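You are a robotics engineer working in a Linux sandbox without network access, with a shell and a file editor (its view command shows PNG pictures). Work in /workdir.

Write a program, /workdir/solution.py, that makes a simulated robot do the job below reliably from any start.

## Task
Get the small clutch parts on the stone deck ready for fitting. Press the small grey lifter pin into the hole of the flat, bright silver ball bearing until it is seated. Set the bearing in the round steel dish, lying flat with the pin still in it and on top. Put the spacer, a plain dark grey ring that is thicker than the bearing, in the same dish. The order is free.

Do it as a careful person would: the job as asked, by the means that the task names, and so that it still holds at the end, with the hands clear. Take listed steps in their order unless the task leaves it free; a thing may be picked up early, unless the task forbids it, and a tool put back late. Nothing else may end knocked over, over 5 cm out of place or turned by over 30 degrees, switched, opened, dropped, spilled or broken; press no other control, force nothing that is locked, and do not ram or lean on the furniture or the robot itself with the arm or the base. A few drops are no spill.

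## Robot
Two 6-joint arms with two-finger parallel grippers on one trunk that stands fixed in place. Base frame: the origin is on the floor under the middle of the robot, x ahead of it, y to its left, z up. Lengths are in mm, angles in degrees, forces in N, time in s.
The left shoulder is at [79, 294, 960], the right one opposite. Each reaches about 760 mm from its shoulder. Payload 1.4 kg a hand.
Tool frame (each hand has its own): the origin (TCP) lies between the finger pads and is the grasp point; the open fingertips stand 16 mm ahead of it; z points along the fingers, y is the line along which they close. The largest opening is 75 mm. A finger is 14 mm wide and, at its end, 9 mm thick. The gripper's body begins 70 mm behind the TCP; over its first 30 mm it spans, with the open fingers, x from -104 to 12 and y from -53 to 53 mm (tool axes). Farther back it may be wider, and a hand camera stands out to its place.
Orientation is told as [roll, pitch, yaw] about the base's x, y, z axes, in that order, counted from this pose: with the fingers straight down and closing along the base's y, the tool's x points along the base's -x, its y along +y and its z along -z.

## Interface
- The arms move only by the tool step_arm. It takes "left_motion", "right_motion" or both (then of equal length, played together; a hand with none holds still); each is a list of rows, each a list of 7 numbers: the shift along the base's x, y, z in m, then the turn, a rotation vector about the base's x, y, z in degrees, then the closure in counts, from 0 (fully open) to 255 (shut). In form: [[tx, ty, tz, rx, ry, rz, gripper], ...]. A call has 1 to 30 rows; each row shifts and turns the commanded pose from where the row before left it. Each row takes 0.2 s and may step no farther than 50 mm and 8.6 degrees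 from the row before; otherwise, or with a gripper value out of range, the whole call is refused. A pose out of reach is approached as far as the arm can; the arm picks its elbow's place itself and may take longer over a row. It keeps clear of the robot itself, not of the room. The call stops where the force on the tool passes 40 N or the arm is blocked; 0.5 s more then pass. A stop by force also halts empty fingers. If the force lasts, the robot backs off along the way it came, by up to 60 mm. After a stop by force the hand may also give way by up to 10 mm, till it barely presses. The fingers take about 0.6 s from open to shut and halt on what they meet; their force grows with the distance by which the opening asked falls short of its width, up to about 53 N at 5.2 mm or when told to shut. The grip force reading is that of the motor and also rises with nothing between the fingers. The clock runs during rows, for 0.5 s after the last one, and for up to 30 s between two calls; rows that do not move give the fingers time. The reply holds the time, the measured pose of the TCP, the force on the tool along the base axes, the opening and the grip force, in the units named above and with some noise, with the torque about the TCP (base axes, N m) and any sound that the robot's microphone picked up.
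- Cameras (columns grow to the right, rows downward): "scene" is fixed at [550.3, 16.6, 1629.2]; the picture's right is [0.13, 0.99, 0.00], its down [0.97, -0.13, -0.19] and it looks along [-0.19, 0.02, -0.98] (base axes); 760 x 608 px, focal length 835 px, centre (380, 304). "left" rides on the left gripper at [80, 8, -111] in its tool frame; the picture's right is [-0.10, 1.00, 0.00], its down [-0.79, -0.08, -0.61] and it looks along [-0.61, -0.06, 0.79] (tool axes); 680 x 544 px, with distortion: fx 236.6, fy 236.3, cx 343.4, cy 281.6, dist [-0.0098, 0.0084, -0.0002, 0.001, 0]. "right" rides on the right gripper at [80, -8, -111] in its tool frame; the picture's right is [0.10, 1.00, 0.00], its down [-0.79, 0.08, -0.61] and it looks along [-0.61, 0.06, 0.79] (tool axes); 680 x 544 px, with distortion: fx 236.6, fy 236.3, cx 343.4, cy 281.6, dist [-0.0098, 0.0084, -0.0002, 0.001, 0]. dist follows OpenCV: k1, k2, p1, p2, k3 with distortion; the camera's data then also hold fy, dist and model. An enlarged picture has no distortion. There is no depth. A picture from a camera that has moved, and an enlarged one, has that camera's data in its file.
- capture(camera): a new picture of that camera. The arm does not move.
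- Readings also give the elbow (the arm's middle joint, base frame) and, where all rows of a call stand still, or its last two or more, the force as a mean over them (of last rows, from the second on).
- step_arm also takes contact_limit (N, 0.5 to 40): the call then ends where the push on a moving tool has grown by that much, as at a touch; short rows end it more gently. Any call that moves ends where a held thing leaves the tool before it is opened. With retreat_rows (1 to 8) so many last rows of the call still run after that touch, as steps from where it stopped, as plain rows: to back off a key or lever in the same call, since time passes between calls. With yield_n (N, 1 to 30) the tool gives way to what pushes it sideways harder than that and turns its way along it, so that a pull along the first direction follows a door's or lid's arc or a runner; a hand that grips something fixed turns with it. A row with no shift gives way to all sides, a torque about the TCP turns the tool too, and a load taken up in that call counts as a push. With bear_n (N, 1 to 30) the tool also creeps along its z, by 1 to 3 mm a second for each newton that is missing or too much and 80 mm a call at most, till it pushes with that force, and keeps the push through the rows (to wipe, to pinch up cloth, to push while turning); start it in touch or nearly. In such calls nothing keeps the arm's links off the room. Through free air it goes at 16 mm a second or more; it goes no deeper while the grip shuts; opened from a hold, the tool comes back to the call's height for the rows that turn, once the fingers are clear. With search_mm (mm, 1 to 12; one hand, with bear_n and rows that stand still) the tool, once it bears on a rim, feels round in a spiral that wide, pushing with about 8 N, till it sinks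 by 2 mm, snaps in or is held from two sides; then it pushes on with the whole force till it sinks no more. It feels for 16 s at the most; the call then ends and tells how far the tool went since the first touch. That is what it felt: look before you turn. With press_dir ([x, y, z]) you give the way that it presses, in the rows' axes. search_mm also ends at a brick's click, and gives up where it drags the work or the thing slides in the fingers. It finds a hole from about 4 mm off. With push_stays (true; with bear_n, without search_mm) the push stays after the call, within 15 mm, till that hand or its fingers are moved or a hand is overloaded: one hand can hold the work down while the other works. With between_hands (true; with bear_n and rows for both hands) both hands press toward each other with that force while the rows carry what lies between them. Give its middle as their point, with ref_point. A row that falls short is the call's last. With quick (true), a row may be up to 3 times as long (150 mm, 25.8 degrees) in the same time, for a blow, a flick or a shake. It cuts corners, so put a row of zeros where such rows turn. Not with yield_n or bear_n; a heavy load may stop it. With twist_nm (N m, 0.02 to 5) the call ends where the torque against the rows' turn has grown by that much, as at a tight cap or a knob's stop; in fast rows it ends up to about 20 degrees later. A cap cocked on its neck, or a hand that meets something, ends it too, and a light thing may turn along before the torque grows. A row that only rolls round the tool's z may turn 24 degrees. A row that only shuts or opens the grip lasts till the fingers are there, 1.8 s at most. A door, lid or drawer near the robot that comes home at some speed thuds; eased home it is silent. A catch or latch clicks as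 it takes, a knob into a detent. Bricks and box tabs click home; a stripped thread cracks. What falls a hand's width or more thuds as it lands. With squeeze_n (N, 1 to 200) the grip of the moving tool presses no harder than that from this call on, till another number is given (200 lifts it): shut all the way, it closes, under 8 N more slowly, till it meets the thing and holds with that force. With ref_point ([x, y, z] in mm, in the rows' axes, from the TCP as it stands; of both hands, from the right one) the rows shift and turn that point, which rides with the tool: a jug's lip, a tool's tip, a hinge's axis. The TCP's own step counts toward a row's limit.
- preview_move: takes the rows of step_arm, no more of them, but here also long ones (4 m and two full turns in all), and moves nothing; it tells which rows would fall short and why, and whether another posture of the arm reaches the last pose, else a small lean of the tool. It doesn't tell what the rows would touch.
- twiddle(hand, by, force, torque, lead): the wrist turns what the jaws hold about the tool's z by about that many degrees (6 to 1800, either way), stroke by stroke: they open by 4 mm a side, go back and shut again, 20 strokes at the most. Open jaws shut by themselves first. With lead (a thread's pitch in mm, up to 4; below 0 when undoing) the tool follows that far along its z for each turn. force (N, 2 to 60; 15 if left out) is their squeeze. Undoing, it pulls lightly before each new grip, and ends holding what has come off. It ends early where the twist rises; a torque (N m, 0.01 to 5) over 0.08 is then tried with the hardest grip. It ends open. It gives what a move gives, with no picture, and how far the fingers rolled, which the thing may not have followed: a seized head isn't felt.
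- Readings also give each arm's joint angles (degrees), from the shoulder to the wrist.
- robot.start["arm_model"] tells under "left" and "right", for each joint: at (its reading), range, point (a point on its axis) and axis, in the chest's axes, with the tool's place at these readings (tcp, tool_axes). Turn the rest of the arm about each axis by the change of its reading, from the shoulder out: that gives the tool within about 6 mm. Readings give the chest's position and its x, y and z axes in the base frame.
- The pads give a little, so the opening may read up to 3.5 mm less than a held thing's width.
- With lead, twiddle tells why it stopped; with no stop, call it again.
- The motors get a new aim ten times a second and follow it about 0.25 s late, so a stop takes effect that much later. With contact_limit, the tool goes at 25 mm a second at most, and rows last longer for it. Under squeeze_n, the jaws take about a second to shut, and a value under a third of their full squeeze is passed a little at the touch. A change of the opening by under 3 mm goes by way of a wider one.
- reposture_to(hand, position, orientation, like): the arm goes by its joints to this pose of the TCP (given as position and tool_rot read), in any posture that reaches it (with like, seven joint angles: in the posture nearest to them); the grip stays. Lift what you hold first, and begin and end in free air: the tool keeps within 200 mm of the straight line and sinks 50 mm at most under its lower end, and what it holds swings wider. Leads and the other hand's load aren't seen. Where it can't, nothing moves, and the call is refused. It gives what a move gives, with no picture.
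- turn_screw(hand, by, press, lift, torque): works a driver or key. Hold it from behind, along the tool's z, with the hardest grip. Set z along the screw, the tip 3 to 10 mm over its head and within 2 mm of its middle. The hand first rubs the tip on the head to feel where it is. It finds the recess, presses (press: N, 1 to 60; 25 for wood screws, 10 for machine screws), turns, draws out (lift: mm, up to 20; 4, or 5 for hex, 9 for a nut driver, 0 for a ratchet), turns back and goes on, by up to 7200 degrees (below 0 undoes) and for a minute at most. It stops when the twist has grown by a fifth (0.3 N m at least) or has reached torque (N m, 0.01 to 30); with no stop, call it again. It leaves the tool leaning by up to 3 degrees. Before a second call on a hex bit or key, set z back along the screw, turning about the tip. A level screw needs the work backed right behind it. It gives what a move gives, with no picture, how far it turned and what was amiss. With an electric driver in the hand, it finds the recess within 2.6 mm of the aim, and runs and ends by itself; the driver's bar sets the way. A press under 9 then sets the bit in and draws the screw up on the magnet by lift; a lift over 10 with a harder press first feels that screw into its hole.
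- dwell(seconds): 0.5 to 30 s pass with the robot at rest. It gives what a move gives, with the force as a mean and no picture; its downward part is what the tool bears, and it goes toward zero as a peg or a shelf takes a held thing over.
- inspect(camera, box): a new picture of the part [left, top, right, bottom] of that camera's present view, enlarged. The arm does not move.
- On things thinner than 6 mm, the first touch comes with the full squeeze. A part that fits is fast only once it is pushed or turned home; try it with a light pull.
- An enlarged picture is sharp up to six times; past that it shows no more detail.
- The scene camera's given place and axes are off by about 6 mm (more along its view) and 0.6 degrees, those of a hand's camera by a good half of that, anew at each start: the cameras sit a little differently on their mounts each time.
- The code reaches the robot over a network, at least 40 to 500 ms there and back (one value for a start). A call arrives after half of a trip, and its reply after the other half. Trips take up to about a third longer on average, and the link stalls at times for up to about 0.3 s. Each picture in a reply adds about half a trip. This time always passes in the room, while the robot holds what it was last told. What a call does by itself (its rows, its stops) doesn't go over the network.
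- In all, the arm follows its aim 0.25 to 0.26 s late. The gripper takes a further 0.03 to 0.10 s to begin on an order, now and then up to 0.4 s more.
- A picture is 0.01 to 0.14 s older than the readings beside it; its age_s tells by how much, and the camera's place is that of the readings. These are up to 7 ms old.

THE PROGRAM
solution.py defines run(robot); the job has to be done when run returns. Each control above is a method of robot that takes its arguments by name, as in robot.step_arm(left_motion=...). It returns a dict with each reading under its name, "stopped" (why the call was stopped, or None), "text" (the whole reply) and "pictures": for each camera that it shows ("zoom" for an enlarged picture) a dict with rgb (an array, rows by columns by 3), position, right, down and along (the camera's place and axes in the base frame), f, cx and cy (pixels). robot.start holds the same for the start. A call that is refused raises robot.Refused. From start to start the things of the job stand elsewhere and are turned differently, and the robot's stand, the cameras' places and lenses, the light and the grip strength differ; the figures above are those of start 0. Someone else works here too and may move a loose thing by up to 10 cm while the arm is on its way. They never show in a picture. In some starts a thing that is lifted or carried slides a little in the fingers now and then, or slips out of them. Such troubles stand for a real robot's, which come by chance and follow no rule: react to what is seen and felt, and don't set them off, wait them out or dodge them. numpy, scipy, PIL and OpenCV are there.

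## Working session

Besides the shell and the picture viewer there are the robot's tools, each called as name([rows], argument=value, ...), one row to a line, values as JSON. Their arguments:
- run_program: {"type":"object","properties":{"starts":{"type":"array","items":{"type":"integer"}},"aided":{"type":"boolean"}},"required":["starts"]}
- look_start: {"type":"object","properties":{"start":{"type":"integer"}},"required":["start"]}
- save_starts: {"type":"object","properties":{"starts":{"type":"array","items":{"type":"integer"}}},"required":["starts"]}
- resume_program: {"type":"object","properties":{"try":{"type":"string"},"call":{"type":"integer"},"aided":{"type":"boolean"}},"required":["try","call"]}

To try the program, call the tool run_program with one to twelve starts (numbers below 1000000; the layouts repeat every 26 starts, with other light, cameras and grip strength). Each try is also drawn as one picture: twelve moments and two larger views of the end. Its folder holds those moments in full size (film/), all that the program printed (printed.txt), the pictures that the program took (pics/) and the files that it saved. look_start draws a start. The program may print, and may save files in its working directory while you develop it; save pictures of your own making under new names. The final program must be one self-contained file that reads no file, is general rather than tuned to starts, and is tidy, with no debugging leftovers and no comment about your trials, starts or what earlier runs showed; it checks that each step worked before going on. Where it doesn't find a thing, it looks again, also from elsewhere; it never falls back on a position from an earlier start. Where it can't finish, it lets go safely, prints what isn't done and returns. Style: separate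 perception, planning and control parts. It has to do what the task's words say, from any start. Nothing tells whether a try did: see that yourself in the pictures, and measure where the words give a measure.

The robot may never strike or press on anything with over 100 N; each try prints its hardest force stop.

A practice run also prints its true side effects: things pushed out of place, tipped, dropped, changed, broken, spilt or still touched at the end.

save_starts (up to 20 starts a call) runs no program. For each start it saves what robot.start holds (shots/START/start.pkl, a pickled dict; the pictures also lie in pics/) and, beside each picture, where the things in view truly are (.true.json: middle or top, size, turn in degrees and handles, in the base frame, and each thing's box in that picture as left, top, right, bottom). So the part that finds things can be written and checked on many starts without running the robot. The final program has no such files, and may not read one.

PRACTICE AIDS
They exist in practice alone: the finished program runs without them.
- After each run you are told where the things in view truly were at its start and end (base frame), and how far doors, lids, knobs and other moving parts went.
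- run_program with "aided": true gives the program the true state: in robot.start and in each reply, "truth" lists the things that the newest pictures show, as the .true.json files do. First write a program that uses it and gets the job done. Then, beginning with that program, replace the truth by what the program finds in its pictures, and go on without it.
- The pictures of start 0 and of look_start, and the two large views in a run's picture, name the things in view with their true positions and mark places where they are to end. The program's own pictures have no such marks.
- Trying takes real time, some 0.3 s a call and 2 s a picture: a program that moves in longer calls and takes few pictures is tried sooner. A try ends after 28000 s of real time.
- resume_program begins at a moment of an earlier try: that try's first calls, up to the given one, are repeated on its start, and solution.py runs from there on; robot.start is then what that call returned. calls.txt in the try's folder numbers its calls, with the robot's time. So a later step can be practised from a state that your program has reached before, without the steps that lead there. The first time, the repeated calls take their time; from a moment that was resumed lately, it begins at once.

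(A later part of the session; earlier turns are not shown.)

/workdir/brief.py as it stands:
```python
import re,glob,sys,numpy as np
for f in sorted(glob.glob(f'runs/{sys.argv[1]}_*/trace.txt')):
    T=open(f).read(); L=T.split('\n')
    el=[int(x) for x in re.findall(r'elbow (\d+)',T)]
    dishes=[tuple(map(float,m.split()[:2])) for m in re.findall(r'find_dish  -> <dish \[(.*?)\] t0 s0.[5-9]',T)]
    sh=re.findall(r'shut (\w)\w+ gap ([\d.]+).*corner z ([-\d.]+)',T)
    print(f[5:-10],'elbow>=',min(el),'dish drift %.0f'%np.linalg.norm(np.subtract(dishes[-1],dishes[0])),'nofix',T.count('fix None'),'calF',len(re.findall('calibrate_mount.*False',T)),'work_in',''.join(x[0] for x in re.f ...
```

View /workdir/runs/037_start150/film.png

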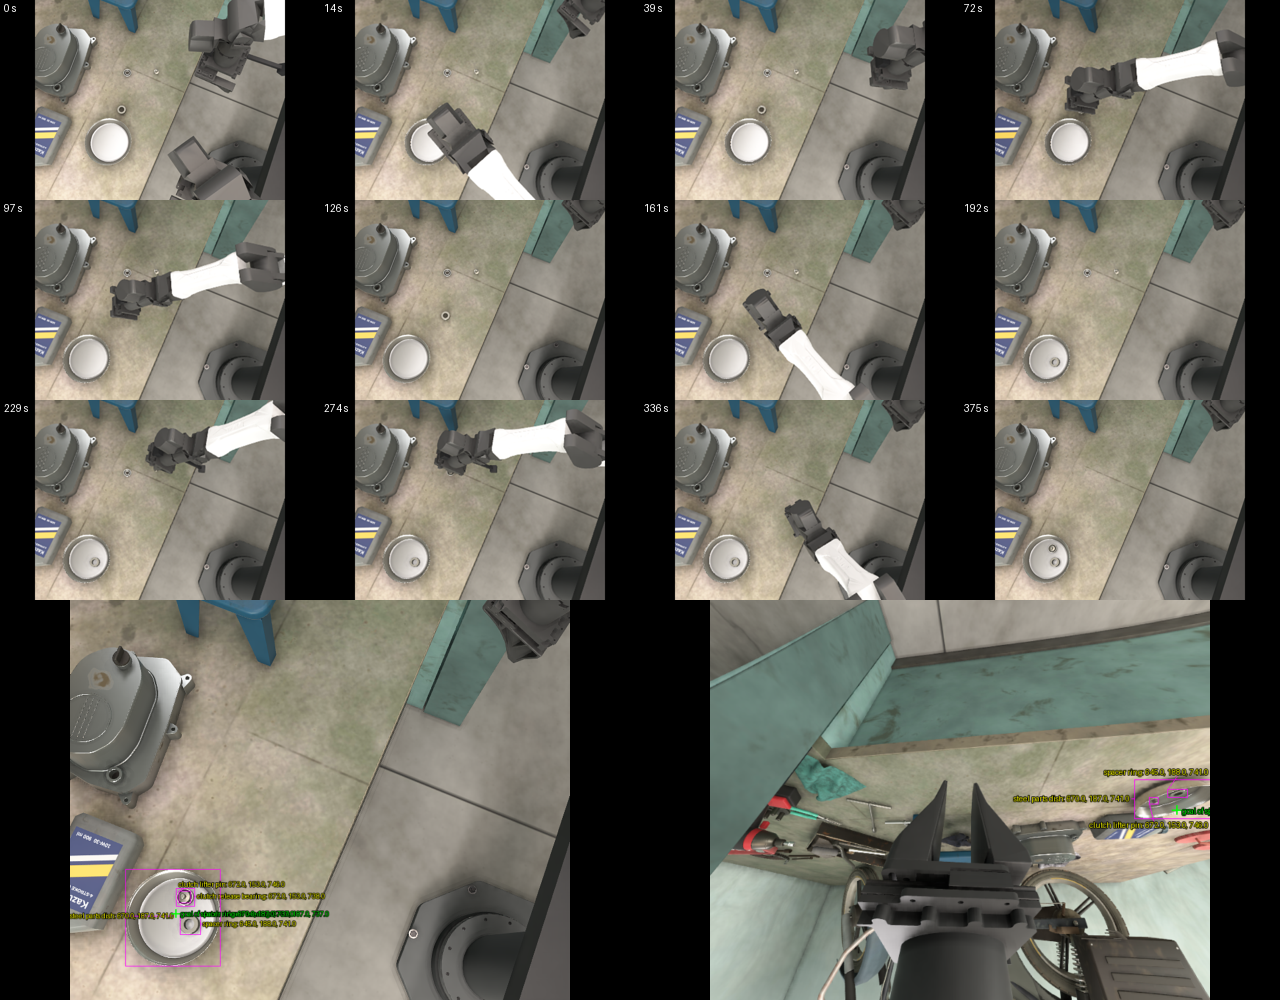

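run_program(starts=[153,154,155,156,157,158,159,160,161,162,163,164])

```text
start 153: the program ran to its end; ended at 249 s after 138 calls; force stops 0; side effects: none; picture: runs/038_start153/film.png
truly, at the start (base frame, mm): clutch release bearing middle [536.0, -56.0, 724.0], turned -73.0 degrees; steel parts dish middle [620.0, 110.0, 741.0], turned 116.0 degrees; spacer ring middle [606.0, -23.0, 727.0], turned 117.0 degrees; clutch lifter pin middle [590.0, -180.0, 731.0], turned -90.0 degrees
truly, at the end (base frame, mm): clutch release bearing middle [600.0, 122.0, 738.0], turned -54.0 degrees; steel parts dish middle [620.0, 110.0, 741.0], turned 116.0 degrees; spacer ring middle [644.0, 111.0, 741.0], turned 102.0 degrees; clutch lifter pin middle [600.0, 122.0, 746.0], turned -57.0 degrees
Done: the bearing with its pin, and the spacer, are in the dish.
pictures 57 real 256

start 154: the program ran to its end; ended at 283 s after 153 calls; force stops 0; side effects: none; picture: runs/038_start154/film.png
truly, at the start (base frame, mm): clutch release bearing middle [464.0, 48.0, 724.0], turned -126.0 degrees; steel parts dish middle [502.0, 257.0, 741.0], turned -82.0 degrees; spacer ring middle [622.0, 87.0, 727.0], turned -74.0 degrees; clutch lifter pin middle [540.0, -130.0, 731.0], turned -90.0 degrees
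truly, at the end (base frame, mm): clutch release bearing middle [483.0, 270.0, 738.0], turned -101.0 degrees; steel parts dish middle [502.0, 257.0, 741.0], turned -82.0 degrees; spacer ring middle [527.0, 259.0, 741.0], turned -66.0 degrees; clutch lifter pin middle [483.0, 270.0, 746.0], turned -43.0 degrees; rag middle [491.0, -689.0, 727.0]; low stool middle [764.0, -375.0, 800.0], turned -90.0 degrees
Trouble: the spacer is not where it was.
Done: the bearing with its pin, and the spacer, are in the dish.
pictures 64 real 272

start 155: the program ran to its end; ended at 386 s after 193 calls; force stops 0; side effects: none; picture: runs/038_start155/film.png
truly, at the start (base frame, mm): clutch release bearing middle [449.0, -13.0, 724.0], turned 145.0 degrees; steel parts dish middle [544.0, 155.0, 741.0], turned -36.0 degrees; spacer ring middle [513.0, -84.0, 727.0], turned 101.0 degrees; clutch lifter pin middle [490.0, -180.0, 731.0], turned -90.0 degrees
truly, at the end (base frame, mm): clutch release bearing middle [573.0, 155.0, 738.0], turned 172.0 degrees; steel parts dish middle [544.0, 155.0, 741.0], turned -36.0 degrees; spacer ring middle [524.0, 145.0, 741.0], turned 104.0 degrees; clutch lifter pin middle [573.0, 155.0, 746.0], turned -45.0 degrees; low stool middle [714.0, -425.0, 800.0], turned -90.0 degrees
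Trouble: the left arm was stopped: stopped in row 11 (left hand): the held thing left the tool; the commanded pose is now the measured one.
Trouble: the spacer is not where it was.
Done: the bearing with its pin, and the spacer, are in the dish.
pictures 81 real 373

start 156: the program ran to its end; ended at 239 s after 139 calls; force stops 0; side effects: none; picture: runs/038_start156/film.png
truly, at the start (base frame, mm): clutch release bearing middle [460.0, -123.0, 724.0], turned -48.0 degrees; steel parts dish middle [523.0, 166.0, 741.0], turned -120.0 degrees; spacer ring middle [566.0, 5.0, 727.0], turned -31.0 degrees; rag middle [490.0, -689.0, 727.0]; clutch lifter pin middle [540.0, -130.0, 731.0], turned -90.0 degrees; driver chuck middle [544.0, -780.0, 870.0], turned to 0.0 degrees (shut 0.0, open 360.0)
truly, at the end (base frame, mm): clutch release bearing middle [502.0, 179.0, 738.0], turned -16.0 degrees; steel parts dish middle [523.0, 166.0, 741.0], turned -120.0 degrees; spacer ring middle [547.0, 167.0, 741.0], turned -15.0 degrees; clutch lifter pin middle [502.0, 179.0, 746.0], turned -54.0 degrees; rag middle [490.0, -689.0, 727.0]; low stool middle [764.0, -375.0, 800.0], turned -90.0 degrees
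truly, parts that move: driver chuck turns from 0 (shut) to 360 (open) degrees: 0 at the start, 0 to 0 on the way, 0 at the end
Done: the bearing with its pin, and the spacer, are in the dish.
pictures 56 real 248

start 157: the program ran to its end; ended at 368 s after 170 calls; force stops 0; side effects: none; picture: runs/038_start157/film.png
truly, at the start (base frame, mm): clutch release bearing middle [543.0, 22.0, 724.0], turned 73.0 degrees; steel parts dish middle [574.0, 180.0, 741.0], turned 59.0 degrees; spacer ring middle [641.0, -33.0, 727.0], turned 41.0 degrees; clutch lifter pin middle [540.0, -180.0, 731.0], turned -90.0 degrees
truly, at the end (base frame, mm): clutch release bearing middle [555.0, 168.0, 738.0], turned 109.0 degrees; steel parts dish middle [574.0, 180.0, 741.0], turned 59.0 degrees; spacer ring middle [586.0, 200.0, 741.0], turned 75.0 degrees; clutch lifter pin middle [555.0, 168.0, 746.0], turned -47.0 degrees; low stool middle [764.0, -425.0, 800.0], turned -90.0 degrees
Done: the bearing with its pin, and the spacer, are in the dish.
pictures 69 real 346

start 158: the program ran to its end; ended at 319 s after 147 calls; force stops 0; side effects: none; picture: runs/038_start158/film.png
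truly, at the start (base frame, mm): clutch release bearing middle [555.0, -182.0, 724.0], turned -68.0 degrees; steel parts dish middle [576.0, 130.0, 741.0], turned -91.0 degrees; spacer ring middle [658.0, -107.0, 727.0], turned -56.0 degrees; rag middle [540.0, -689.0, 727.0]
truly, at the end (base frame, mm): clutch release bearing middle [600.0, 130.0, 738.0], turned -31.0 degrees; steel parts dish middle [576.0, 130.0, 741.0], turned -91.0 degrees; spacer ring middle [552.0, 115.0, 741.0], turned -21.0 degrees; clutch lifter pin middle [600.0, 130.0, 746.0], turned -55.0 degrees
Done: the bearing with its pin, and the spacer, are in the dish.
pictures 59 real 297

start 159: the program ran to its end; ended at 254 s after 134 calls; force stops 0; side effects: none; picture: runs/038_start159/film.png
truly, at the start (base frame, mm): clutch release bearing middle [568.0, -66.0, 724.0], turned 96.0 degrees; steel parts dish middle [577.0, 228.0, 741.0], turned -59.0 degrees; spacer ring middle [539.0, -2.0, 727.0], turned 40.0 degrees; rag middle [541.0, -689.0, 727.0]
truly, at the end (base frame, mm): clutch release bearing middle [559.0, 241.0, 738.0], turned 136.0 degrees; steel parts dish middle [577.0, 228.0, 741.0], turned -59.0 degrees; spacer ring middle [603.0, 229.0, 741.0], turned 55.0 degrees; clutch lifter pin middle [559.0, 241.0, 746.0], turned -46.0 degrees
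Done: the bearing with its pin, and the spacer, are in the dish.
pictures 55 real 255

start 160: the program ran to its end; ended at 352 s after 154 calls; force stops 0; side effects: none; picture: runs/038_start160/film.png
truly, at the start (base frame, mm): clutch release bearing middle [531.0, -145.0, 724.0], turned -136.0 degrees; steel parts dish middle [569.0, 28.0, 741.0], turned 173.0 degrees; spacer ring middle [715.0, -13.0, 727.0], turned 24.0 degrees; rag middle [540.0, -689.0, 727.0]; clutch lifter pin middle [590.0, -130.0, 731.0], turned -90.0 degrees
truly, at the end (base frame, mm): clutch release bearing middle [540.0, 12.0, 738.0], turned -122.0 degrees; steel parts dish middle [569.0, 28.0, 741.0], turned 173.0 degrees; spacer ring middle [570.0, 50.0, 741.0], turned 33.0 degrees; clutch lifter pin middle [541.0, 12.0, 746.0], turned -61.0 degrees
Done: the bearing with its pin, and the spacer, are in the dish.
pictures 59 real 310

start 161: the program ran to its end; ended at 886 s after 531 calls; force stops 0; side effects: spacer on the floor; picture: runs/038_start161/film.png
truly, at the start (base frame, mm): clutch release bearing middle [496.0, -39.0, 724.0], turned -37.0 degrees; steel parts dish middle [532.0, 243.0, 741.0], turned -93.0 degrees; spacer ring middle [654.0, -78.0, 727.0], turned -159.0 degrees; clutch lifter pin middle [590.0, -130.0, 731.0], turned -90.0 degrees
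truly, at the end (base frame, mm): clutch release bearing middle [496.0, -39.0, 724.0], turned -37.0 degrees; steel parts dish middle [532.0, 243.0, 741.0], turned -93.0 degrees; spacer ring middle [307.0, 7.0, 7.0], turned 9.0 degrees; clutch lifter pin middle [590.0, -130.0, 731.0], turned -90.0 degrees
Trouble: the left arm was stopped: stopped in row 12 (left hand): the held thing left the tool; the commanded pose is now the measured one.
Trouble: the spacer is not to be found.
Trouble: the spacer is not to be found.
Trouble: the spacer is not to be found.
Trouble: the spacer is not to be found.
Not done: the spacer is not seen in the dish; the pin has not snapped into the bearing; the bearing is not seen lying flat in the dish with the pin on top.
pictures 336 real 987

start 162: the program ran to its end; ended at 106 s after 69 calls; force stops 0; side effects: none; picture: runs/038_start162/film.png
truly, at the start (base frame, mm): clutch release bearing middle [479.0, -93.0, 724.0], turned -53.0 degrees; steel parts dish middle [582.0, 243.0, 741.0], turned -54.0 degrees; spacer ring middle [656.0, 14.0, 727.0], turned 148.0 degrees; rag middle [490.0, -689.0, 727.0]; driver chuck middle [544.0, -780.0, 870.0], turned to 0.0 degrees (shut 0.0, open 360.0); clutch lifter pin middle [540.0, -130.0, 731.0], turned -90.0 degrees
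truly, at the end (base frame, mm): clutch release bearing middle [479.0, -93.0, 724.0], turned -53.0 degrees; steel parts dish middle [582.0, 243.0, 741.0], turned -54.0 degrees; spacer ring middle [730.0, 26.0, 727.0], turned 148.0 degrees; clutch lifter pin middle [540.0, -130.0, 731.0], turned -90.0 degrees; rag middle [490.0, -689.0, 727.0]; low stool middle [764.0, -375.0, 800.0], turned -90.0 degrees
truly, parts that move: driver chuck turns from 0 (shut) to 360 (open) degrees: 0 at the start, 0 to 0 on the way, 0 at the end
Trouble: the spacer is not where it was.
Trouble: a pose is out of the left arm's reach.
Trouble: the spacer is out of reach.
Trouble: the spacer is out of reach.
Trouble: the spacer is out of reach.
Not done: the spacer is not seen in the dish; the pin has not snapped into the bearing; the bearing is not seen lying flat in the dish with the pin on top.
pictures 41 real 140

start 163: the program ran to its end; ended at 402 s after 194 calls; force stops 0; side effects: none; picture: runs/038_start163/film.png
truly, at the start (base frame, mm): clutch release bearing middle [446.0, 38.0, 724.0], turned -120.0 degrees; steel parts dish middle [501.0, 264.0, 741.0], turned 137.0 degrees; spacer ring middle [581.0, -74.0, 727.0], turned 106.0 degrees; clutch lifter pin middle [540.0, -130.0, 731.0], turned -90.0 degrees
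truly, at the end (base frame, mm): clutch release bearing middle [480.0, 277.0, 738.0], turned -92.0 degrees; steel parts dish middle [501.0, 264.0, 741.0], turned 137.0 degrees; spacer ring middle [526.0, 265.0, 741.0], turned 154.0 degrees; clutch lifter pin middle [480.0, 277.0, 746.0], turned -39.0 degrees; low stool middle [764.0, -375.0, 800.0], turned -90.0 degrees
Trouble: the left arm was stopped: stopped in row 12 (left hand): the held thing left the tool; the commanded pose is now the measured one.
Done: the bearing with its pin, and the spacer, are in the dish.
pictures 99 real 401

start 164: the program ran to its end; ended at 99 s after 68 calls; force stops 0; side effects: none; picture: runs/038_start164/film.png
truly, at the start (base frame, mm): clutch release bearing middle [581.0, -16.0, 724.0], turned -149.0 degrees; steel parts dish middle [546.0, 98.0, 741.0], turned -89.0 degrees; spacer ring middle [654.0, 27.0, 727.0], turned 156.0 degrees; clutch lifter pin middle [590.0, -180.0, 731.0], turned -90.0 degrees
truly, at the end (base frame, mm): clutch release bearing middle [581.0, -16.0, 724.0], turned -149.0 degrees; steel parts dish middle [546.0, 98.0, 741.0], turned -89.0 degrees; spacer ring middle [751.0, 5.0, 727.0], turned 157.0 degrees; clutch lifter pin middle [590.0, -180.0, 731.0], turned -90.0 degrees
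Trouble: the fingers did not close on the spacer as they should.
Trouble: the spacer is out of reach.
Trouble: the spacer is out of reach.
Trouble: the spacer is out of reach.
Trouble: the spacer is out of reach.
Not done: the spacer is not seen in the dish; the pin has not snapped into the bearing; the bearing is not seen lying flat in the dish with the pin on top.
pictures 41 real 136
```

```bash
cd /workdir; python3 brief.py 038; cat src/p0_geom.py src/p1_view.py
```

```text
038_start153 elbow>= 47 dish drift 0 nofix 1 calF 0 work_in T shuts l25.1@5.6 r6.4@10.9 l6.1@12.4
038_start154 elbow>= 53 dish drift 0 nofix 1 calF 0 work_in T shuts l24.9@3.8 r6.1@12.2 l6.4@15.0
038_start155 elbow>= 50 dish drift 0 nofix 0 calF 0 work_in T shuts l28.3@5.4 r24.9@4.0 r6.4@13.3 l6.5@13.8
038_start156 elbow>= 54 dish drift 0 nofix 1 calF 0 work_in T shuts l25.0@3.7 r6.2@12.8 l6.4@14.6
038_start157 elbow>= 54 dish drift 1 nofix 0 calF 0 work_in T shuts r28.1@2.8 l28.5@5.1 r6.6@12.3 l6.7@13.6
038_start158 elbow>= 50 dish drift 0 nofix 0 calF 1 work_in T shuts r25.0@2.7 r6.2@12.0 l6.4@11.4
038_start159 elbow>= 51 dish drift 0 nofix 0 calF 0 work_in T shuts l24.8@4.4 r6.0@11.3 l6.6@12.1
038_start160 elbow>= 33 dish drift 0 nofix 3 calF 0 work_in T shuts r24.8@4.3 l24.9@4.3 r6.2@12.3
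038_start161 elbow>= 54 dish drift 0 nofix 0 calF 0 work_in  shuts r25.2@2.6 l24.9@5.1
038_start162 elbow>= 23 dish drift 0 nofix 0 calF 0 work_in  shuts 
038_start163 elbow>= 52 dish drift 0 nofix 1 calF 0 work_in T shuts l28.5@3.8 l28.3@7.1 r6.3@12.5 l6.3@12.8
038_start164 elbow>= 45 dish drift 0 nofix 1 calF 0 work_in  shuts l0.0@3.9
"""Presses the lifter pin into the ball bearing, and puts both and the spacer in the dish.

The job goes in rounds: survey the deck, do the next thing that the survey calls for, and
survey again, so that a part that has slipped or been moved is simply found anew. The file
runs from geometry through perception, planning and control to the job itself.
Lengths are in mm, angles in degrees and forces in N.
"""

import copy
import re
from dataclasses import dataclass, replace
from functools import partial

import cv2
import numpy as np
from scipy.linalg import eigh
from scipy.optimize import least_squares
from scipy.spatial.distance import cdist
from scipy.spatial.transform import Rotation

DECK = 720.0
UP = np.array([0.0, 0.0, 1.0])
FINGERS_DOWN = np.diag([-1.0, 1.0, -1.0])


class Trouble(Exception):
    """A step did not work out; the text tells how."""


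class Link:
    """The robot's controls, with an ear for the snap of the pin in its seat."""

    def __init__(self, robot):
        self.robot, self.start = robot, robot.start
        self.heard_snap = False

    def call(self, control, **arguments):
        try:
            reply = getattr(self.robot, control)(**arguments)
        except self.robot.Refused as refusal:
            raise Trouble("%s was refused: %s" % (control, refusal))
        self.heard_snap |= bool(re.search("heard:.*snap", reply["text"]))
        return reply


# ======================================================================================
# Geometry
# ======================================================================================

def unit(v):
    return v / np.linalg.norm(v, axis=-1, keepdims=True)


def turn(vector):
    """Rotation matrix of a rotation vector in degrees."""
    x, y, z = np.radians(vector)
    angle = np.sqrt(x * x + y * y + z * z)
    if angle < 1e-12:
        return np.eye(3)
    cross = np.array([[0, -z, y], [z, 0, -x], [-y, x, 0]]) / angle
    return np.eye(3) + np.sin(angle) * cross + (1 - np.cos(angle)) * cross @ cross


def turn_vector(matrix):
    return Rotation.from_matrix(matrix).as_rotvec(degrees=True)


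def frame(position, axes=None):
    pose = np.eye(4)
    pose[:3, 3] = position
    if axes is not None:
        pose[:3, :3] = axes
    return pose


def inverse(pose):
    return frame(-pose[:3, 3] @ pose[:3, :3], pose[:3, :3].T)


def apply(pose, points):
    return np.asarray(points, float) @ pose[:3, :3].T + pose[:3, 3]


def nudged(pose, step):
    """The pose shifted by step[:3] and turned about its own origin by step[3:]."""
    return frame(pose[:3, 3] + step[:3], turn(step[3:]) @ pose[:3, :3])


def difference(goal, pose):
    """The step by which pose is nudged into goal."""
    return np.r_[goal[:3, 3] - pose[:3, 3], turn_vector(goal[:3, :3] @ pose[:3, :3].T)]


def angle_between(a, b):
    return np.degrees(np.arccos(np.clip(unit(a) @ unit(b), -1, 1)))


def level(heading):
    """Horizontal unit vector at that many degrees from the base's x."""
    return np.array([np.cos(np.radians(heading)), np.sin(np.radians(heading)), 0.0])


def heading_of(vector):
    return np.degrees(np.arctan2(vector[1], vector[0]))


def on_deck(point, height=0.0):
    return np.array([point[0], point[1], DECK + height])


def apart(a, b):
    """Distance of two points as seen from above."""
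    return float(np.hypot(a[0] - b[0], a[1] - b[1]))


def raised(pose, height):
    return frame(pose[:3, 3] + height * UP, pose[:3, :3])


def heading_gap(a, b):
    return abs((a - b + 180) % 360 - 180)


# ======================================================================================
# Perception: pictures, and the deck's grain as a map
# ======================================================================================

class View:
    """A picture with its lens and its camera's pose (axes: right, down, along)."""

    def __init__(self, picture):
        axes = np.array([picture["right"], picture["down"], picture["along"]]).T
        self.pose = frame(picture["position"], Rotation.from_matrix(axes).as_matrix())
        self.focal = np.array([picture["f"], picture.get("fy", picture["f"])])
        self.centre = np.array([picture["cx"], picture["cy"]]) - 0.5
        self.distortion = picture.get("dist")
        self.rgb = np.asarray(picture["rgb"], np.float32)
        self.shade = blur(np.log(self.rgb + 12), 0.8)
        self.size = np.array(self.rgb.shape[1::-1])

    @property
    def eye(self):
        return self.pose[:3, 3]

    def seen_from(self, pose):
        other = copy.copy(self)
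        other.pose = pose
        return other

    def pixels(self, points):
        local = (points - self.eye) @ self.pose[:3, :3]
        flat = np.clip(local[..., :2] / np.maximum(local[..., 2:], 1e-3), -3, 3)
        if self.distortion is not None:
            k1, k2, p1, p2, k3 = self.distortion[:5]
            x, y = flat[..., 0], flat[..., 1]
            r2 = x * x + y * y
            radial = 1 + r2 * (k1 + r2 * (k2 + r2 * k3))
            flat = np.stack([x * radial + 2 * p1 * x * y + p2 * (r2 + 2 * x * x),
                             y * radial + 2 * p2 * x * y + p1 * (r2 + 2 * y * y)], -1)
        return flat * self.focal + self.centre

    def shows(self, pixels, margin=2):
        return np.all((pixels >= margin) & (pixels < self.size - 1 - margin), axis=-1)

    def point_at(self, pixel, height):
        """Where a pixel's ray meets the level plane at that height (undistorted views)."""
        ray = self.pose[:3, :3] @ np.r_[(pixel - self.centre) / self.focal, 1]
        return self.eye + ray * (height - self.eye[2]) / ray[2]

    def scale_at(self, point):
        """Pixels per millimetre."""
        return self.focal[0] / max((point - self.eye) @ self.pose[:3, 2], 1.0)


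def sample(image, pixels):
    pixels = pixels.astype(np.float32)
    return cv2.remap(image, pixels[..., 0], pixels[..., 1], cv2.INTER_LINEAR,
                     borderMode=cv2.BORDER_REPLICATE)


def blur(image, sigma):
    return cv2.GaussianBlur(image, (0, 0), sigma)


def peak_offset(before, peak, after):
    """Where a parabola through three samples has its top, from the middle one."""
    return np.clip(0.5 * (before - after) / np.minimum(before - 2 * peak + after, -1e-9), -1, 1)


class Eye:
    """A camera at its present pose, and the pictures that it can take from there."""

    def __init__(self, link, camera, pose=None):
        self.link, self.camera = link, camera
        self.lens = View(link.start["pictures"][camera])
        if pose is not None:
            self.lens = self.lens.seen_from(pose)

    def wide(self):
        picture = self.link.call("capture", camera=self.camera)["pictures"][self.camera]
        return View(picture).seen_from(self.lens.pose)

    def close_up(self, point, span):
        """An enlarged picture of so many mm round a point."""
        size = self.lens.size
        width = np.clip(span * self.lens.scale_at(point), size[0] / 6, size[0])
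        half = width / 2 * size / size[0]
        middle = np.clip(self.lens.pixels(point), half, size - half)
        box = np.r_[middle - half, middle + half].round().tolist()
        picture = self.link.call("inspect", camera=self.camera, box=box)["pictures"]["zoom"]
        return View(picture).seen_from(self.lens.pose)


GRID_CORNER, GRID_SHAPE = np.array([300, -520]), np.array([560, 1040])
GRID = np.dstack([*(np.indices(GRID_SHAPE) + GRID_CORNER[:, None, None]),
                  np.full(GRID_SHAPE, DECK)])


def from_above(view, height=0.0, cells=GRID):
    """The picture laid on a level plane, 1 mm a cell, and where it is sharp enough there."""
    points = cells + height * UP
    pixels = view.pixels(points)
    blurring = ((points - view.eye) ** 2).sum(axis=2) / view.focal[0]
    sharp = blurring < 3.0 * (view.eye[2] - DECK - height)
    return sample(view.rgb, pixels), view.shows(pixels) & sharp


class DeckMap:
    """The deck from straight above, made from a scene picture.

    Its frame is the one in which the job is planned. A hand camera finds its own pose in
    it by the stone's grain, which makes up for the errors of the arm's readings.
    """

    def __init__(self, scene, front):
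        self.front = front    # the least x at which both cameras agreed on stone
        colour, self.known = from_above(scene)
        self.grain = self.grain_of(colour)

    @staticmethod
    def grain_of(colour):
        shade = np.log(colour.mean(axis=2) + 5)
        return np.clip(blur(shade, 1.5) - blur(shade, 6), -0.04, 0.04)

    def matches(self, view, half, reach):
        """Deck points as the view's pose puts them, and where the map has the same grain."""
        middle = (view.eye[:2] + 120 * unit(view.pose[:2, 2]) - GRID_CORNER).astype(int)
        low, high = np.maximum(middle - 260, 0), np.minimum(middle + 260, GRID_SHAPE)
        window = np.s_[low[0]:high[0], low[1]:high[1]]
        cells, mapped = GRID[window], self.grain[window]
        colour, usable = from_above(view, cells=cells)
        grain, usable = self.grain_of(colour), usable & self.known[window]
        seen, found = [], []
        wide = half + reach
        for i in range(wide, cells.shape[0] - wide, half):
            for j in range(wide, cells.shape[1] - wide, half):
                patch = np.s_[i - half:i + half + 1, j - half:j + half + 1]
                if not usable[patch].all():
                    continue
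                fit = cv2.matchTemplate(mapped[i - wide:i + wide + 1, j - wide:j + wide + 1],
                                        grain[patch], cv2.TM_CCOEFF_NORMED)
                a, b = np.unravel_index(fit.argmax(), fit.shape)
                if fit[a, b] > 0.55 and 0 < a < 2 * reach and 0 < b < 2 * reach:
                    shift = [a - reach + peak_offset(*fit[a - 1:a + 2, b]),
                             b - reach + peak_offset(*fit[a, b - 1:b + 2]), 0]
                    seen.append(cells[i, j])
                    found.append(cells[i, j] + shift)
        return np.array(seen), np.array(found)

    def camera_pose(self, view, rough):
        """The true pose of a hand camera, or None. With rough, view.pose may be far off."""
        for half, reach in ((22, 45), (20, 10), (16, 4))[0 if rough else 1:]:
            seen, found = self.matches(view, half, reach)
            if len(seen) < 12:
                return None
            _, agree = cv2.findHomography(seen[:, :2], found[:, :2], cv2.RANSAC, 0.5 + reach / 15)
            if agree is None or agree.sum() < 12:
                return None
            agree = agree.ravel() > 0
            rays, found = seen[agree] - view.eye, found[agree]

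            def misses(step):
                eye, turned = view.eye + step[:3], rays @ turn(step[3:]).T
                return (eye + turned * (DECK - eye[2]) / turned[:, 2:] - found)[:, :2].ravel()

            solved = least_squares(misses, np.zeros(6), loss="soft_l1", f_scale=0.3)
            view = view.seen_from(nudged(view.pose, solved.x))
        spread = np.linalg.svd(found - found.mean(axis=0))[1][1] / np.sqrt(len(found))
        if len(found) < 25 or spread < 18 or np.median(np.abs(solved.fun)) > 0.4:
            return None
        self.front = min(self.front, np.sort(found[:, 0])[3])
        return view.pose
```

```bash
cd /workdir; for s in 162 164; do echo == $s; grep -v "fix \[" runs/038_start$s/trace.txt | cut -c1-200 | head -60; done; echo == 161; grep -v "fix \[" runs/038_start161/trace.txt | cut -c1-200 | head -90
```

```text
== 162
   0.0 survey 
   6.3       open_to left 50 gap 49.8 at [336.  349.5 952.2] corner z 215.2
  13.9    calibrate_mount left 0.9 -> True 
  17.6       open_to right 50 gap 50.1 at [ 335.  -349.1  950.9] corner z 214.0
  30.6    calibrate_mount right 0.9 -> True 
  38.3    find_dish  -> <dish [581. 244. 720.] t0 s0.66> 
  38.3    recognise [477.6 -87.  720. ] False -> <bearing [476.7 -86.8 720. ] t0 s0.73> #0
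  38.3    recognise [775.9 -46.3 720. ] False -> <bearing [772.6 -47.7 720. ] t0 s0.27> #1
  38.3    recognise [650.6  16.4 720. ] False -> <spacer [651.9  17.6 719.9] t0 s0.84> #2
  38.3    recognise [ 536.3 -125.8  720. ] False -> <pin [ 536.6 -123.9  720. ] t0 s0.87> #3
  38.3 take R(c112 left <spacer [651.9  17.6 719.9] t0 s0.84> [c68 [651.9  17.6 719.9] h-25 l42] [c0 [605. 244. 734.] h-6 lNone])
  45.8       open_to left 47 gap 46.8 at [334.4 348.1 948.4] corner z 211.5
  54.7    see left <spacer [651.9  17.6 719.9] t0 s0.84> 10 -> None #4
Trouble: the spacer is not where it was.
  54.7 survey 
  62.2    find_dish  -> <dish [581. 244. 720.] t0 s0.65> 
  62.2    recognise [476.6 -88.  720. ] False -> <bearing [476.7 -86.8 720. ] t0 s0.66> #5
  62.2    recognise [724.2  26.3 720. ] False -> <spacer [725.5  29.5 719.9] t0 s0.87> #6
  62.2    recognise [775.9 -47.3 720. ] False -> <bearing [772.6 -47.6 720. ] t0 s0.26> #7
  62.2    recognise [ 537.3 -125.8  720. ] False -> <pin [ 536.6 -123.9  720. ] t0 s0.87> #8
  62.2 take R(c996 left <spacer [725.5  29.5 719.9] t0 s0.87> [c787 [725.5  29.5 719.9] h-22 l56] [c110 [550. 100. 720.] h-22 lNone])
  69.1       open_to left 47 gap 46.8 at [335.  346.7 947.6] corner z 210.7
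  78.4    see left <spacer [725.5  29.5 719.9] t0 s0.87> 10 -> <spacer [727.   28.9 719.2] t0 s0.84> #9
  82.4          miss [-14.    7.1 -25.7] sag [ 0  7 -5  3  0 -1] elbow 23 F [-7.6, 2.8, 4.3]
Trouble: a pose is out of the left arm's reach.
  82.4 survey 
  92.0    find_dish  -> <dish [581. 244. 720.] t0 s0.65> 
  92.0    recognise [477.6 -87.  720. ] False -> <bearing [476.7 -86.8 720. ] t0 s0.71> #10
  92.0    recognise [724.2  27.3 720. ] False -> <spacer [725.6  29.6 719.9] t0 s0.83> #11
  92.0    recognise [775.9 -47.3 720. ] False -> <bearing [772.6 -47.6 720. ] t0 s0.26> #12
  92.0    recognise [ 537.3 -125.8  720. ] False -> <pin [ 536.6 -123.9  720. ] t0 s0.87> #13
Trouble: the spacer is out of reach.
  92.0 survey 
  92.0    find_dish  -> <dish [581. 244. 720.] t0 s0.65> 
  92.0    recognise [477.6 -87.  720. ] False -> <bearing [476.7 -86.8 720. ] t0 s0.72> #14
  92.0    recognise [724.2  27.3 720. ] False -> <spacer [725.6  29.6 719.9] t0 s0.83> #15
  92.0    recognise [775.9 -46.3 720. ] False -> <bearing [772.6 -47.6 720. ] t0 s0.25> #16
  92.0    recognise [822.6 368.3 720. ] False -> <spacer [814.1 368.1 720. ] t0 s0.23> #17
  92.0    recognise [ 537.3 -125.8  720. ] False -> <pin [ 536.6 -123.9  720. ] t0 s0.87> #18
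Trouble: the spacer is out of reach.
  92.0 survey 
  92.0    find_dish  -> <dish [581. 244. 720.] t0 s0.65> 
  92.0    recognise [477.6 -87.  720. ] False -> <bearing [476.7 -86.8 720. ] t0 s0.72> #19
  92.0    recognise [724.2  27.3 720. ] False -> <spacer [725.6  29.6 719.9] t0 s0.83> #20
  92.0    recognise [775.9 -46.3 720. ] False -> <bearing [772.6 -47.6 720. ] t0 s0.26> #21
  92.0    recognise [822.6 368.3 720. ] False -> <pin [820.7 369.8 720. ] t0 s0.24> #22
  92.0    recognise [ 537.3 -125.8  720. ] False -> <pin [ 536.6 -123.9  720. ] t0 s0.87> #23
Trouble: the spacer is out of reach.
Not done: the spacer is not seen in the dish; the pin has not snapped into the bearing; the bearing is not seen lying flat in the dish with the pin on top.
pictures 41 real 140
== 164
   0.0 survey 
   7.5       open_to left 50 gap 50.0 at [336.9 349.2 952.4] corner z 215.5
  15.4    calibrate_mount left 0.9 -> True 
  19.0       open_to right 50 gap 50.0 at [ 336.1 -348.2  951.2] corner z 214.3
  32.4    calibrate_mount right 0.9 -> True 
  40.3    find_dish  -> <dish [545.  95. 720.] t0 s0.73> 
  40.3    recognise [582.7 -16.9 720. ] False -> <bearing [580.6 -17.2 719.9] t0 s0.80> #0
  40.3    recognise [652.2  23.9 720. ] False -> <spacer [652.5  26.2 719.8] t0 s0.90> #1
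  40.3    recognise [ 593.6 -180.8  720. ] False -> <pin [ 591.6 -179.7  720. ] t0 s0.81> #2
  40.3 take R(c118 left <spacer [652.5  26.2 719.8] t0 s0.90> [c74 [652.5  26.2 719.8] h-25 l42] [c0 [569.  95. 734.] h-22 lNone])
  47.0       open_to left 47 gap 47.2 at [334.2 349.6 945.4] corner z 208.5
  56.3    see left <spacer [652.5  26.2 719.8] t0 s0.90> 10 -> <spacer [653.5  25.7 719.2] t0 s0.74> #3
  60.4          miss [-0.6 -0.6  0.6] sag [ 0  2 -1 -1 -1 -2] elbow 45 F [-6.9, 2.4, 1.9]
  60.4       fix None z 62 front 479
  60.4    see left <spacer [653.5  25.7 719.2] t0 s0.74> 5 -> None #5
  63.0          miss [-0.7  1.8  0. ] sag [-1  3 -3  1 -3 -1] elbow 46 F [-5.5, 2.5, 1.8]
  64.8          miss [-1.2 -0.9 -0.9] sag [ 0  6 -9  4 -4 -1] elbow 45 F [-4.5, 2.5, 0.3]
  66.7          miss [ 0.4 -0.5  0.4] sag [-1  6 -9  3 -3 -1] elbow 45 F [-4.0, 1.8, 0.5]
  66.7       held spacer d [ 0.2  1.9 -3.8  0.   0.   0. ] lean -180.0 s0.00
  66.7    see left <spacer [653.5  25.7 719.2] t0 s0.74> 5 -> None #7
  69.3       shut left gap 0.0 moved [0.3 0.4 0.3] corner z 3.9
Trouble: the fingers did not close on the spacer as they should.
  71.3       open_to left 16 gap 16.0 at [648.   28.  740.1] corner z 4.1
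  71.3 survey 
  80.7    find_dish  -> <dish [545.  95. 720.] t0 s0.73> 
  80.7    recognise [581.7 -16.9 720. ] False -> <bearing [580.7 -17.3 719.9] t0 s0.88> #8
  80.7    recognise [ 594.6 -179.8  720. ] False -> <pin [ 591.6 -179.6  720. ] t0 s0.84> #9
  80.7    recognise [748.6   2.  720. ] False -> <spacer [749.2   5.9 719.8] t0 s0.84> #10
Trouble: the spacer is out of reach.
  80.7 survey 
  80.7    find_dish  -> <dish [545.  95. 720.] t0 s0.73> 
  80.7    recognise [582.7 -16.9 720. ] False -> <bearing [580.6 -17.2 719.9] t0 s0.83> #11
  80.7    recognise [748.6   2.  720. ] False -> <spacer [749.2   5.9 719.8] t0 s0.84> #12
  80.7    recognise [ 593.6 -180.8  720. ] False -> <pin [ 591.6 -179.7  720. ] t0 s0.81> #13
Trouble: the spacer is out of reach.
  80.7 survey 
  80.7    find_dish  -> <dish [545.  95. 720.] t0 s0.73> 
  80.7    recognise [582.7 -16.9 720. ] False -> <bearing [580.6 -17.2 719.9] t0 s0.81> #14
  80.7    recognise [748.6   2.  720. ] False -> <spacer [749.2   5.9 719.8] t0 s0.84> #15
  80.7    recognise [ 593.6 -180.8  720. ] False -> <pin [ 591.6 -179.7  720. ] t0 s0.81> #16
Trouble: the spacer is out of reach.
  80.7 survey 
  80.7    find_dish  -> <dish [545.  95. 720.] t0 s0.73> 
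  80.7    recognise [581.7 -16.9 720. ] False -> <bearing [580.7 -17.3 719.9] t0 s0.89> #17
  80.7    recognise [748.6   2.  720. ] False -> <spacer [749.2   5.9 719.8] t0 s0.84> #18
  80.7    recognise [ 593.6 -180.8  720. ] False -> <pin [ 591.6 -179.7  720. ] t0 s0.79> #19
  80.7    recognise [ 469.5 -516.5  720. ] False -> <bearing with t [ 469.3 -528.5  720. ] t0 s0.02> #20
  80.7    recognise [ 470.5 -496.6  720. ] False -> <pin [ 474.5 -494.4  720. ] t0 s0.09> #21
  80.7    recognise [ 462.5 -248.3  720. ] False -> <bearing with t [ 464.4 -260.3  720. ] t0 s0.09> #22
  80.7    recognise [ 744.6 -359.5  720. ] False -> <bearing [ 755.8 -348.9  720. ] t0 s0.09> #23
  80.7    recognise [ 471.4 -476.7  720. ] False -> <pin [ 474.4 -488.6  720. ] t0 s0.07> #24
  80.7    recognise [ 441.7 -249.3  720. ] False -> <bearing with t [ 447.7 -260.7  720. ] t0 s0.03> #25
Trouble: the spacer is out of reach.
Not done: the spacer is not seen in the dish; the pin has not snapped into the bearing; the bearing is not seen lying flat in the dish with the pin on top.
pictures 41 real 136
== 161
   0.0 survey 
   8.8       open_to left 50 gap 50.0 at [333.7 347.7 953. ] corner z 216.0
  17.0    calibrate_mount left 0.9 -> True 
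  21.2       open_to right 50 gap 49.9 at [ 335.2 -350.1  950.2] corner z 213.3
  35.6    calibrate_mount right 0.9 -> True 
  43.3    find_dish  -> <dish [538. 233. 720.] t0 s0.69> 
  43.3    recognise [504.9 -51.  720. ] False -> <bearing [501.7 -48.3 720. ] t0 s0.93> #0
  43.3    recognise [ 597.3 -141.4  720. ] False -> <pin [ 596.1 -138.7  720. ] t0 s0.81> #1
  43.3    recognise [656.9 -86.8 720. ] False -> <spacer [659.8 -86.6 720.1] t0 s0.84> #2
  43.3 take R(c95 right <spacer [659.8 -86.6 720.1] t0 s0.84> [c2 [659.8 -86.6 720.1] h20 l38] [c65 [530.  10. 720.] h33 lNone])
  53.6       open_to right 47 gap 46.8 at [ 334.9 -347.9  946.8] corner z 209.9
  62.8    see right <spacer [659.8 -86.6 720.1] t0 s0.84> 10 -> <spacer [659.9 -86.7 720.2] t0 s0.97> #3
  68.0          miss [-1.5 -2.1  0.9] sag [-1 -2  4 -2 -1 -1] elbow 55 F [-4.8, -1.2, 1.7]
  70.0          miss [1.1 1.1 2.1] sag [ 0  0  2 -4  1  0] elbow 54 F [-8.2, -4.0, 1.1]
  71.9          miss [-0.3 -1.1 -1.3] sag [ 0  0  3 -5  2  0] elbow 54 F [3.4, 0.7, 0.0]
  71.9    see right <spacer [659.9 -86.7 720.2] t0 s0.97> 5 -> <spacer [660.  -86.6 720. ] t0 s0.95> #4
  75.3          miss [-2.1 -0.9 -0.3] sag [ 0 -1  3 -5  2  1] elbow 55 F [-6.7, -3.6, 1.9]
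  77.3          miss [ 0.9 -0.3  0.6] sag [ 0  1  0 -5  1  0] elbow 54 F [-4.4, -1.5, 2.0]
  77.3    see right <spacer [660.  -86.6 720. ] t0 s0.95> 5 -> <spacer [659.3 -86.7 719.2] t0 s0.89> #5
  79.8          miss [1.3 0.6 1.9] sag [ 0  1  0 -4  1  0] elbow 54 F [2.9, 1.5, -0.7]
  81.8          miss [ 0.4 -0.7 -0.8] sag [ 0  1  2 -5  0 -1] elbow 55 F [0.2, 0.1, 0.0]
  81.8    see right <spacer [659.3 -86.7 719.2] t0 s0.89> 5 -> <spacer [659.7 -86.8 719.8] t0 s0.86> #6
  84.8       shut right gap 25.2 moved [0.1 0.3 0.2] corner z 2.6
  84.8       held spacer d [ 0.1  0.1 -0.1 -0.2 -0.   0.1] lean 37.9 s0.79
  84.8 deliver right
  84.8 put_down right [c65 [530.  10. 720.] h33 lNone]
  96.1    lower [c65 [530.  10. 720.] h33 lNone]
  96.1       held spacer d [-0.6  0.1  0.9  0.  -0.2 -0. ] lean 37.7 s0.78
  99.6          miss [1.4 0.5 6.2] sag [ 0 -8  0 -5  1 -1] elbow 87 F [-1.2, -1.8, 2.6]
 101.6          miss [2.1 0.8 4.4] sag [ 0 -5  1 -8  0  0] elbow 87 F [0.2, -0.3, 1.7]
 103.6          miss [1.3 0.4 2.4] sag [ 0 -3  2 -9  0  0] elbow 87 F [-0.6, 0.1, 0.0]
 105.5          miss [0.3 0.8 1. ] sag [ 0 -1  2 -8 -1  1] elbow 87 F [0.0, -0.4, 0.9]
 109.4          miss [-0.7 -1.   1. ] sag [ 0 -1  1 -7 -1  1] elbow 87 F [-1.3, -1.1, 2.4]
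 111.2       open_to right 41 gap 40.9 at [526.2   7.2 740.9] corner z 4.6
 114.2 survey 
 121.2    find_dish  -> <dish [538. 233. 720.] t0 s0.69> 
 121.2    recognise [504.9 -51.  720. ] False -> <bearing [501.7 -48.3 720. ] t0 s0.92> #9
 121.2    recognise [ 597.3 -141.4  720. ] False -> <pin [ 596.1 -138.7  720. ] t0 s0.81> #10
 121.2    recognise [526.8   6.6 720. ] False -> <spacer [528.   9. 720.] t0 s0.82> #11
 121.2 take R(c0 left <spacer [528.   9. 720.] t0 s0.82> [c0 [528.   9. 720.] h-32 l22] [c0 [562. 233. 734.] h-8 lNone])
 127.5       open_to left 47 gap 46.9 at [334.6 349.6 948.8] corner z 211.9
 136.2    see left <spacer [528.   9. 720.] t0 s0.82> 10 -> <spacer [528.    9.  720.2] t0 s0.97> #12
 141.3          miss [-0.3 -0.5  1.6] sag [ 0  1  0 -1  0  0] elbow 64 F [0.5, 0.4, 1.6]
 141.3    see left <spacer [528.    9.  720.2] t0 s0.97> 5 -> <spacer [528.1   8.9 720.1] t0 s0.94> #13
 145.4          miss [-1.1  0.7 -0.7] sag [ 0  2  1 -2  0  0] elbow 64 F [-0.7, 1.0, 2.1]
 147.4          miss [1.2 0.1 0.4] sag [ 0  2 -1 -2  0  1] elbow 64 F [-5.1, 3.8, 1.1]
 147.4    see left <spacer [528.1   8.9 720.1] t0 s0.94> 5 -> <spacer [528.2   8.8 719.9] t0 s0.94> #14
 150.4       shut left gap 24.9 moved [ 0.8 -0.5  0.6] corner z 5.1
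 150.4       held spacer d [ 0.6 -0.1 -0.2  0.9 -0.2 -0.4] lean 22.0 s0.89
 150.4 deliver left
 154.5     !! left heard: thud
 154.5     !! left stopped in row 12 (left hand): the held thing left the tool; the commanded pose is now the measured one
Trouble: the left arm was stopped: stopped in row 12 (left hand): the held thing left the tool; the commanded pose is now the measured one.
 156.2       open_to left 16 gap 16.1 at [527.8  11.3 802.4] corner z 65.4
 156.2 survey 
 162.6    find_dish  -> <dish [538. 233. 720.] t0 s0.69> 
 162.6    recognise [504.9 -51.  720. ] False -> <bearing [501.7 -48.3 720. ] t0 s0.92> #16
 162.6    recognise [ 597.3 -141.4  720. ] False -> <pin [ 596.1 -138.7  720. ] t0 s0.80> #17
 162.6    recognise [793.  132.8 720. ] False -> <pin [792.2 143.4 720. ] t0 s0.20> #18
 162.6    recognise [828.7 290.7 720. ] False -> <spacer [830.2 290.9 720. ] t0 s-0.01> #19
 162.6    recognise [546.6 156.6 720. ] False -> <pin [558.5 165.9 720. ] t0 s0.04> #20
 162.6    recognise [676.8 373.2 720. ] False -> <pin [675.4 369.4 720. ] t0 s0.12> #21
 162.6    recognise [597.3 180.4 720. ] False -> <spacer [597.4 185.7 720. ] t0 s0.03> #22
 162.6    recognise [676.8 373.2 720. ] True -> <spacer [680.1 379.3 734.9] t89 s0.13> #23
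 162.6    recognise [546.6 156.6 720. ] True -> <spacer [541.4 154.8 730.3] t47 s0.22> #24
 162.6    recognise [597.3 180.4 720. ] True -> <spacer [604.5 191.6 734.9] t90 s0.07> #25
 174.0       open_to right 75 gap 74.9 at [ 336.9 -349.6  948.2] corner z 211.3
 182.4    recognise [711.3 -93.2 720. ] False -> <pin [703.8 -90.8 720. ] t0 s0.00> #26
 182.4    recognise [629.6  76.7 720. ] False -> <spacer [642.5  86.4 720. ] t0 s0.03> #27
 182.4    recognise [ 464.5 -113.6  720. ] False -> <bearing [ 478.6 -121.5  720. ] t0 s0.04> #28
 182.4    recognise [468.4  36.  720. ] False -> <pin [464.   29.9 720. ] t0 s0.09> #29
 182.4    recognise [467.4  83.6 720. ] False -> <spacer [478.8  78.3 720. ] t0 s0.06> #30
 182.4    recognise [ 516.1 -109.7  720. ] False -> <pin [ 516.5 -118.8  720. ] t0 s0.05> #31
 182.4    recognise [ 649.2 -112.6  720. ] False -> <bearing with t [ 640.6 -102.7  720. ] t0 s0.03> #32
 182.4    recognise [ 467.2 -142.8  720. ] False -> <pin [ 465.9 -138.8  720. ] t0 s0.06> #33
 182.4    recognise [467.2 151.6 720. ] False -> <pin [474.6 159.5 720. ] t0 s0.03> #34
 182.4    recognise [ 516.1 -109.7  720. ] True -> <spacer [508.2 -99.4 734.9] t89 s0.07> #35
 182.4    recognise [629.6  76.7 720. ] True -> <spacer [641.8  77.  735. ] t92 s0.07> #36
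 182.4    recognise [ 649.2 -112.6  720. ] True -> <spacer [ 641.7 -101.9  734.9] t91 s0.07> #37
 182.4    recognise [711.3 -93.2 720. ] True -> <spacer [713.3 -80.9 734.9] t91 s0.10> #38
 196.5       open_to left 75 gap 74.8 at [334.6 349.5 949.1] corner z 212.2
 210.9    recognise [ 462.4 -159.7  720. ] False -> <bearing [ 461.6 -138.1  720. ] t0 s0.01> #39
 210.9    recognise [696.9  99.2 720. ] False -> <pin [690.3  96.3 720. ] t0 s-0.00> #40
 210.9    recognise [620.3 -73.7 720. ] False -> <bearing with t [628.2 -70.6 720. ] t0 s0.05> #41
 210.9    recognise [716.3  98.2 720. ] False -> <pin [687.7  95.9 720. ] t0 s-0.00> #42
 210.9    recognise [471.8  73.9 720. ] False -> <bearing with t [482.2  72.6 720. ] t0 s0.04> #43
 210.9    recognise [495.7 170.4 720. ] False -> <spacer [493.9 175.3 720. ] t0 s0.10> #44
 210.9    recognise [468.6 129.5 720. ] False -> <bearing with t [462.6 123.2 720. ] t0 s0.02> #45
 210.9    recognise [532.9 154.5 720. ] False -> <spacer [522.9 159.9 720. ] t0 s0.03> #46
 210.9    recognise [639.5 262.  720. ] False -> <bearing with t [655.7 271.6 720. ] t0 s0.07> #47
```

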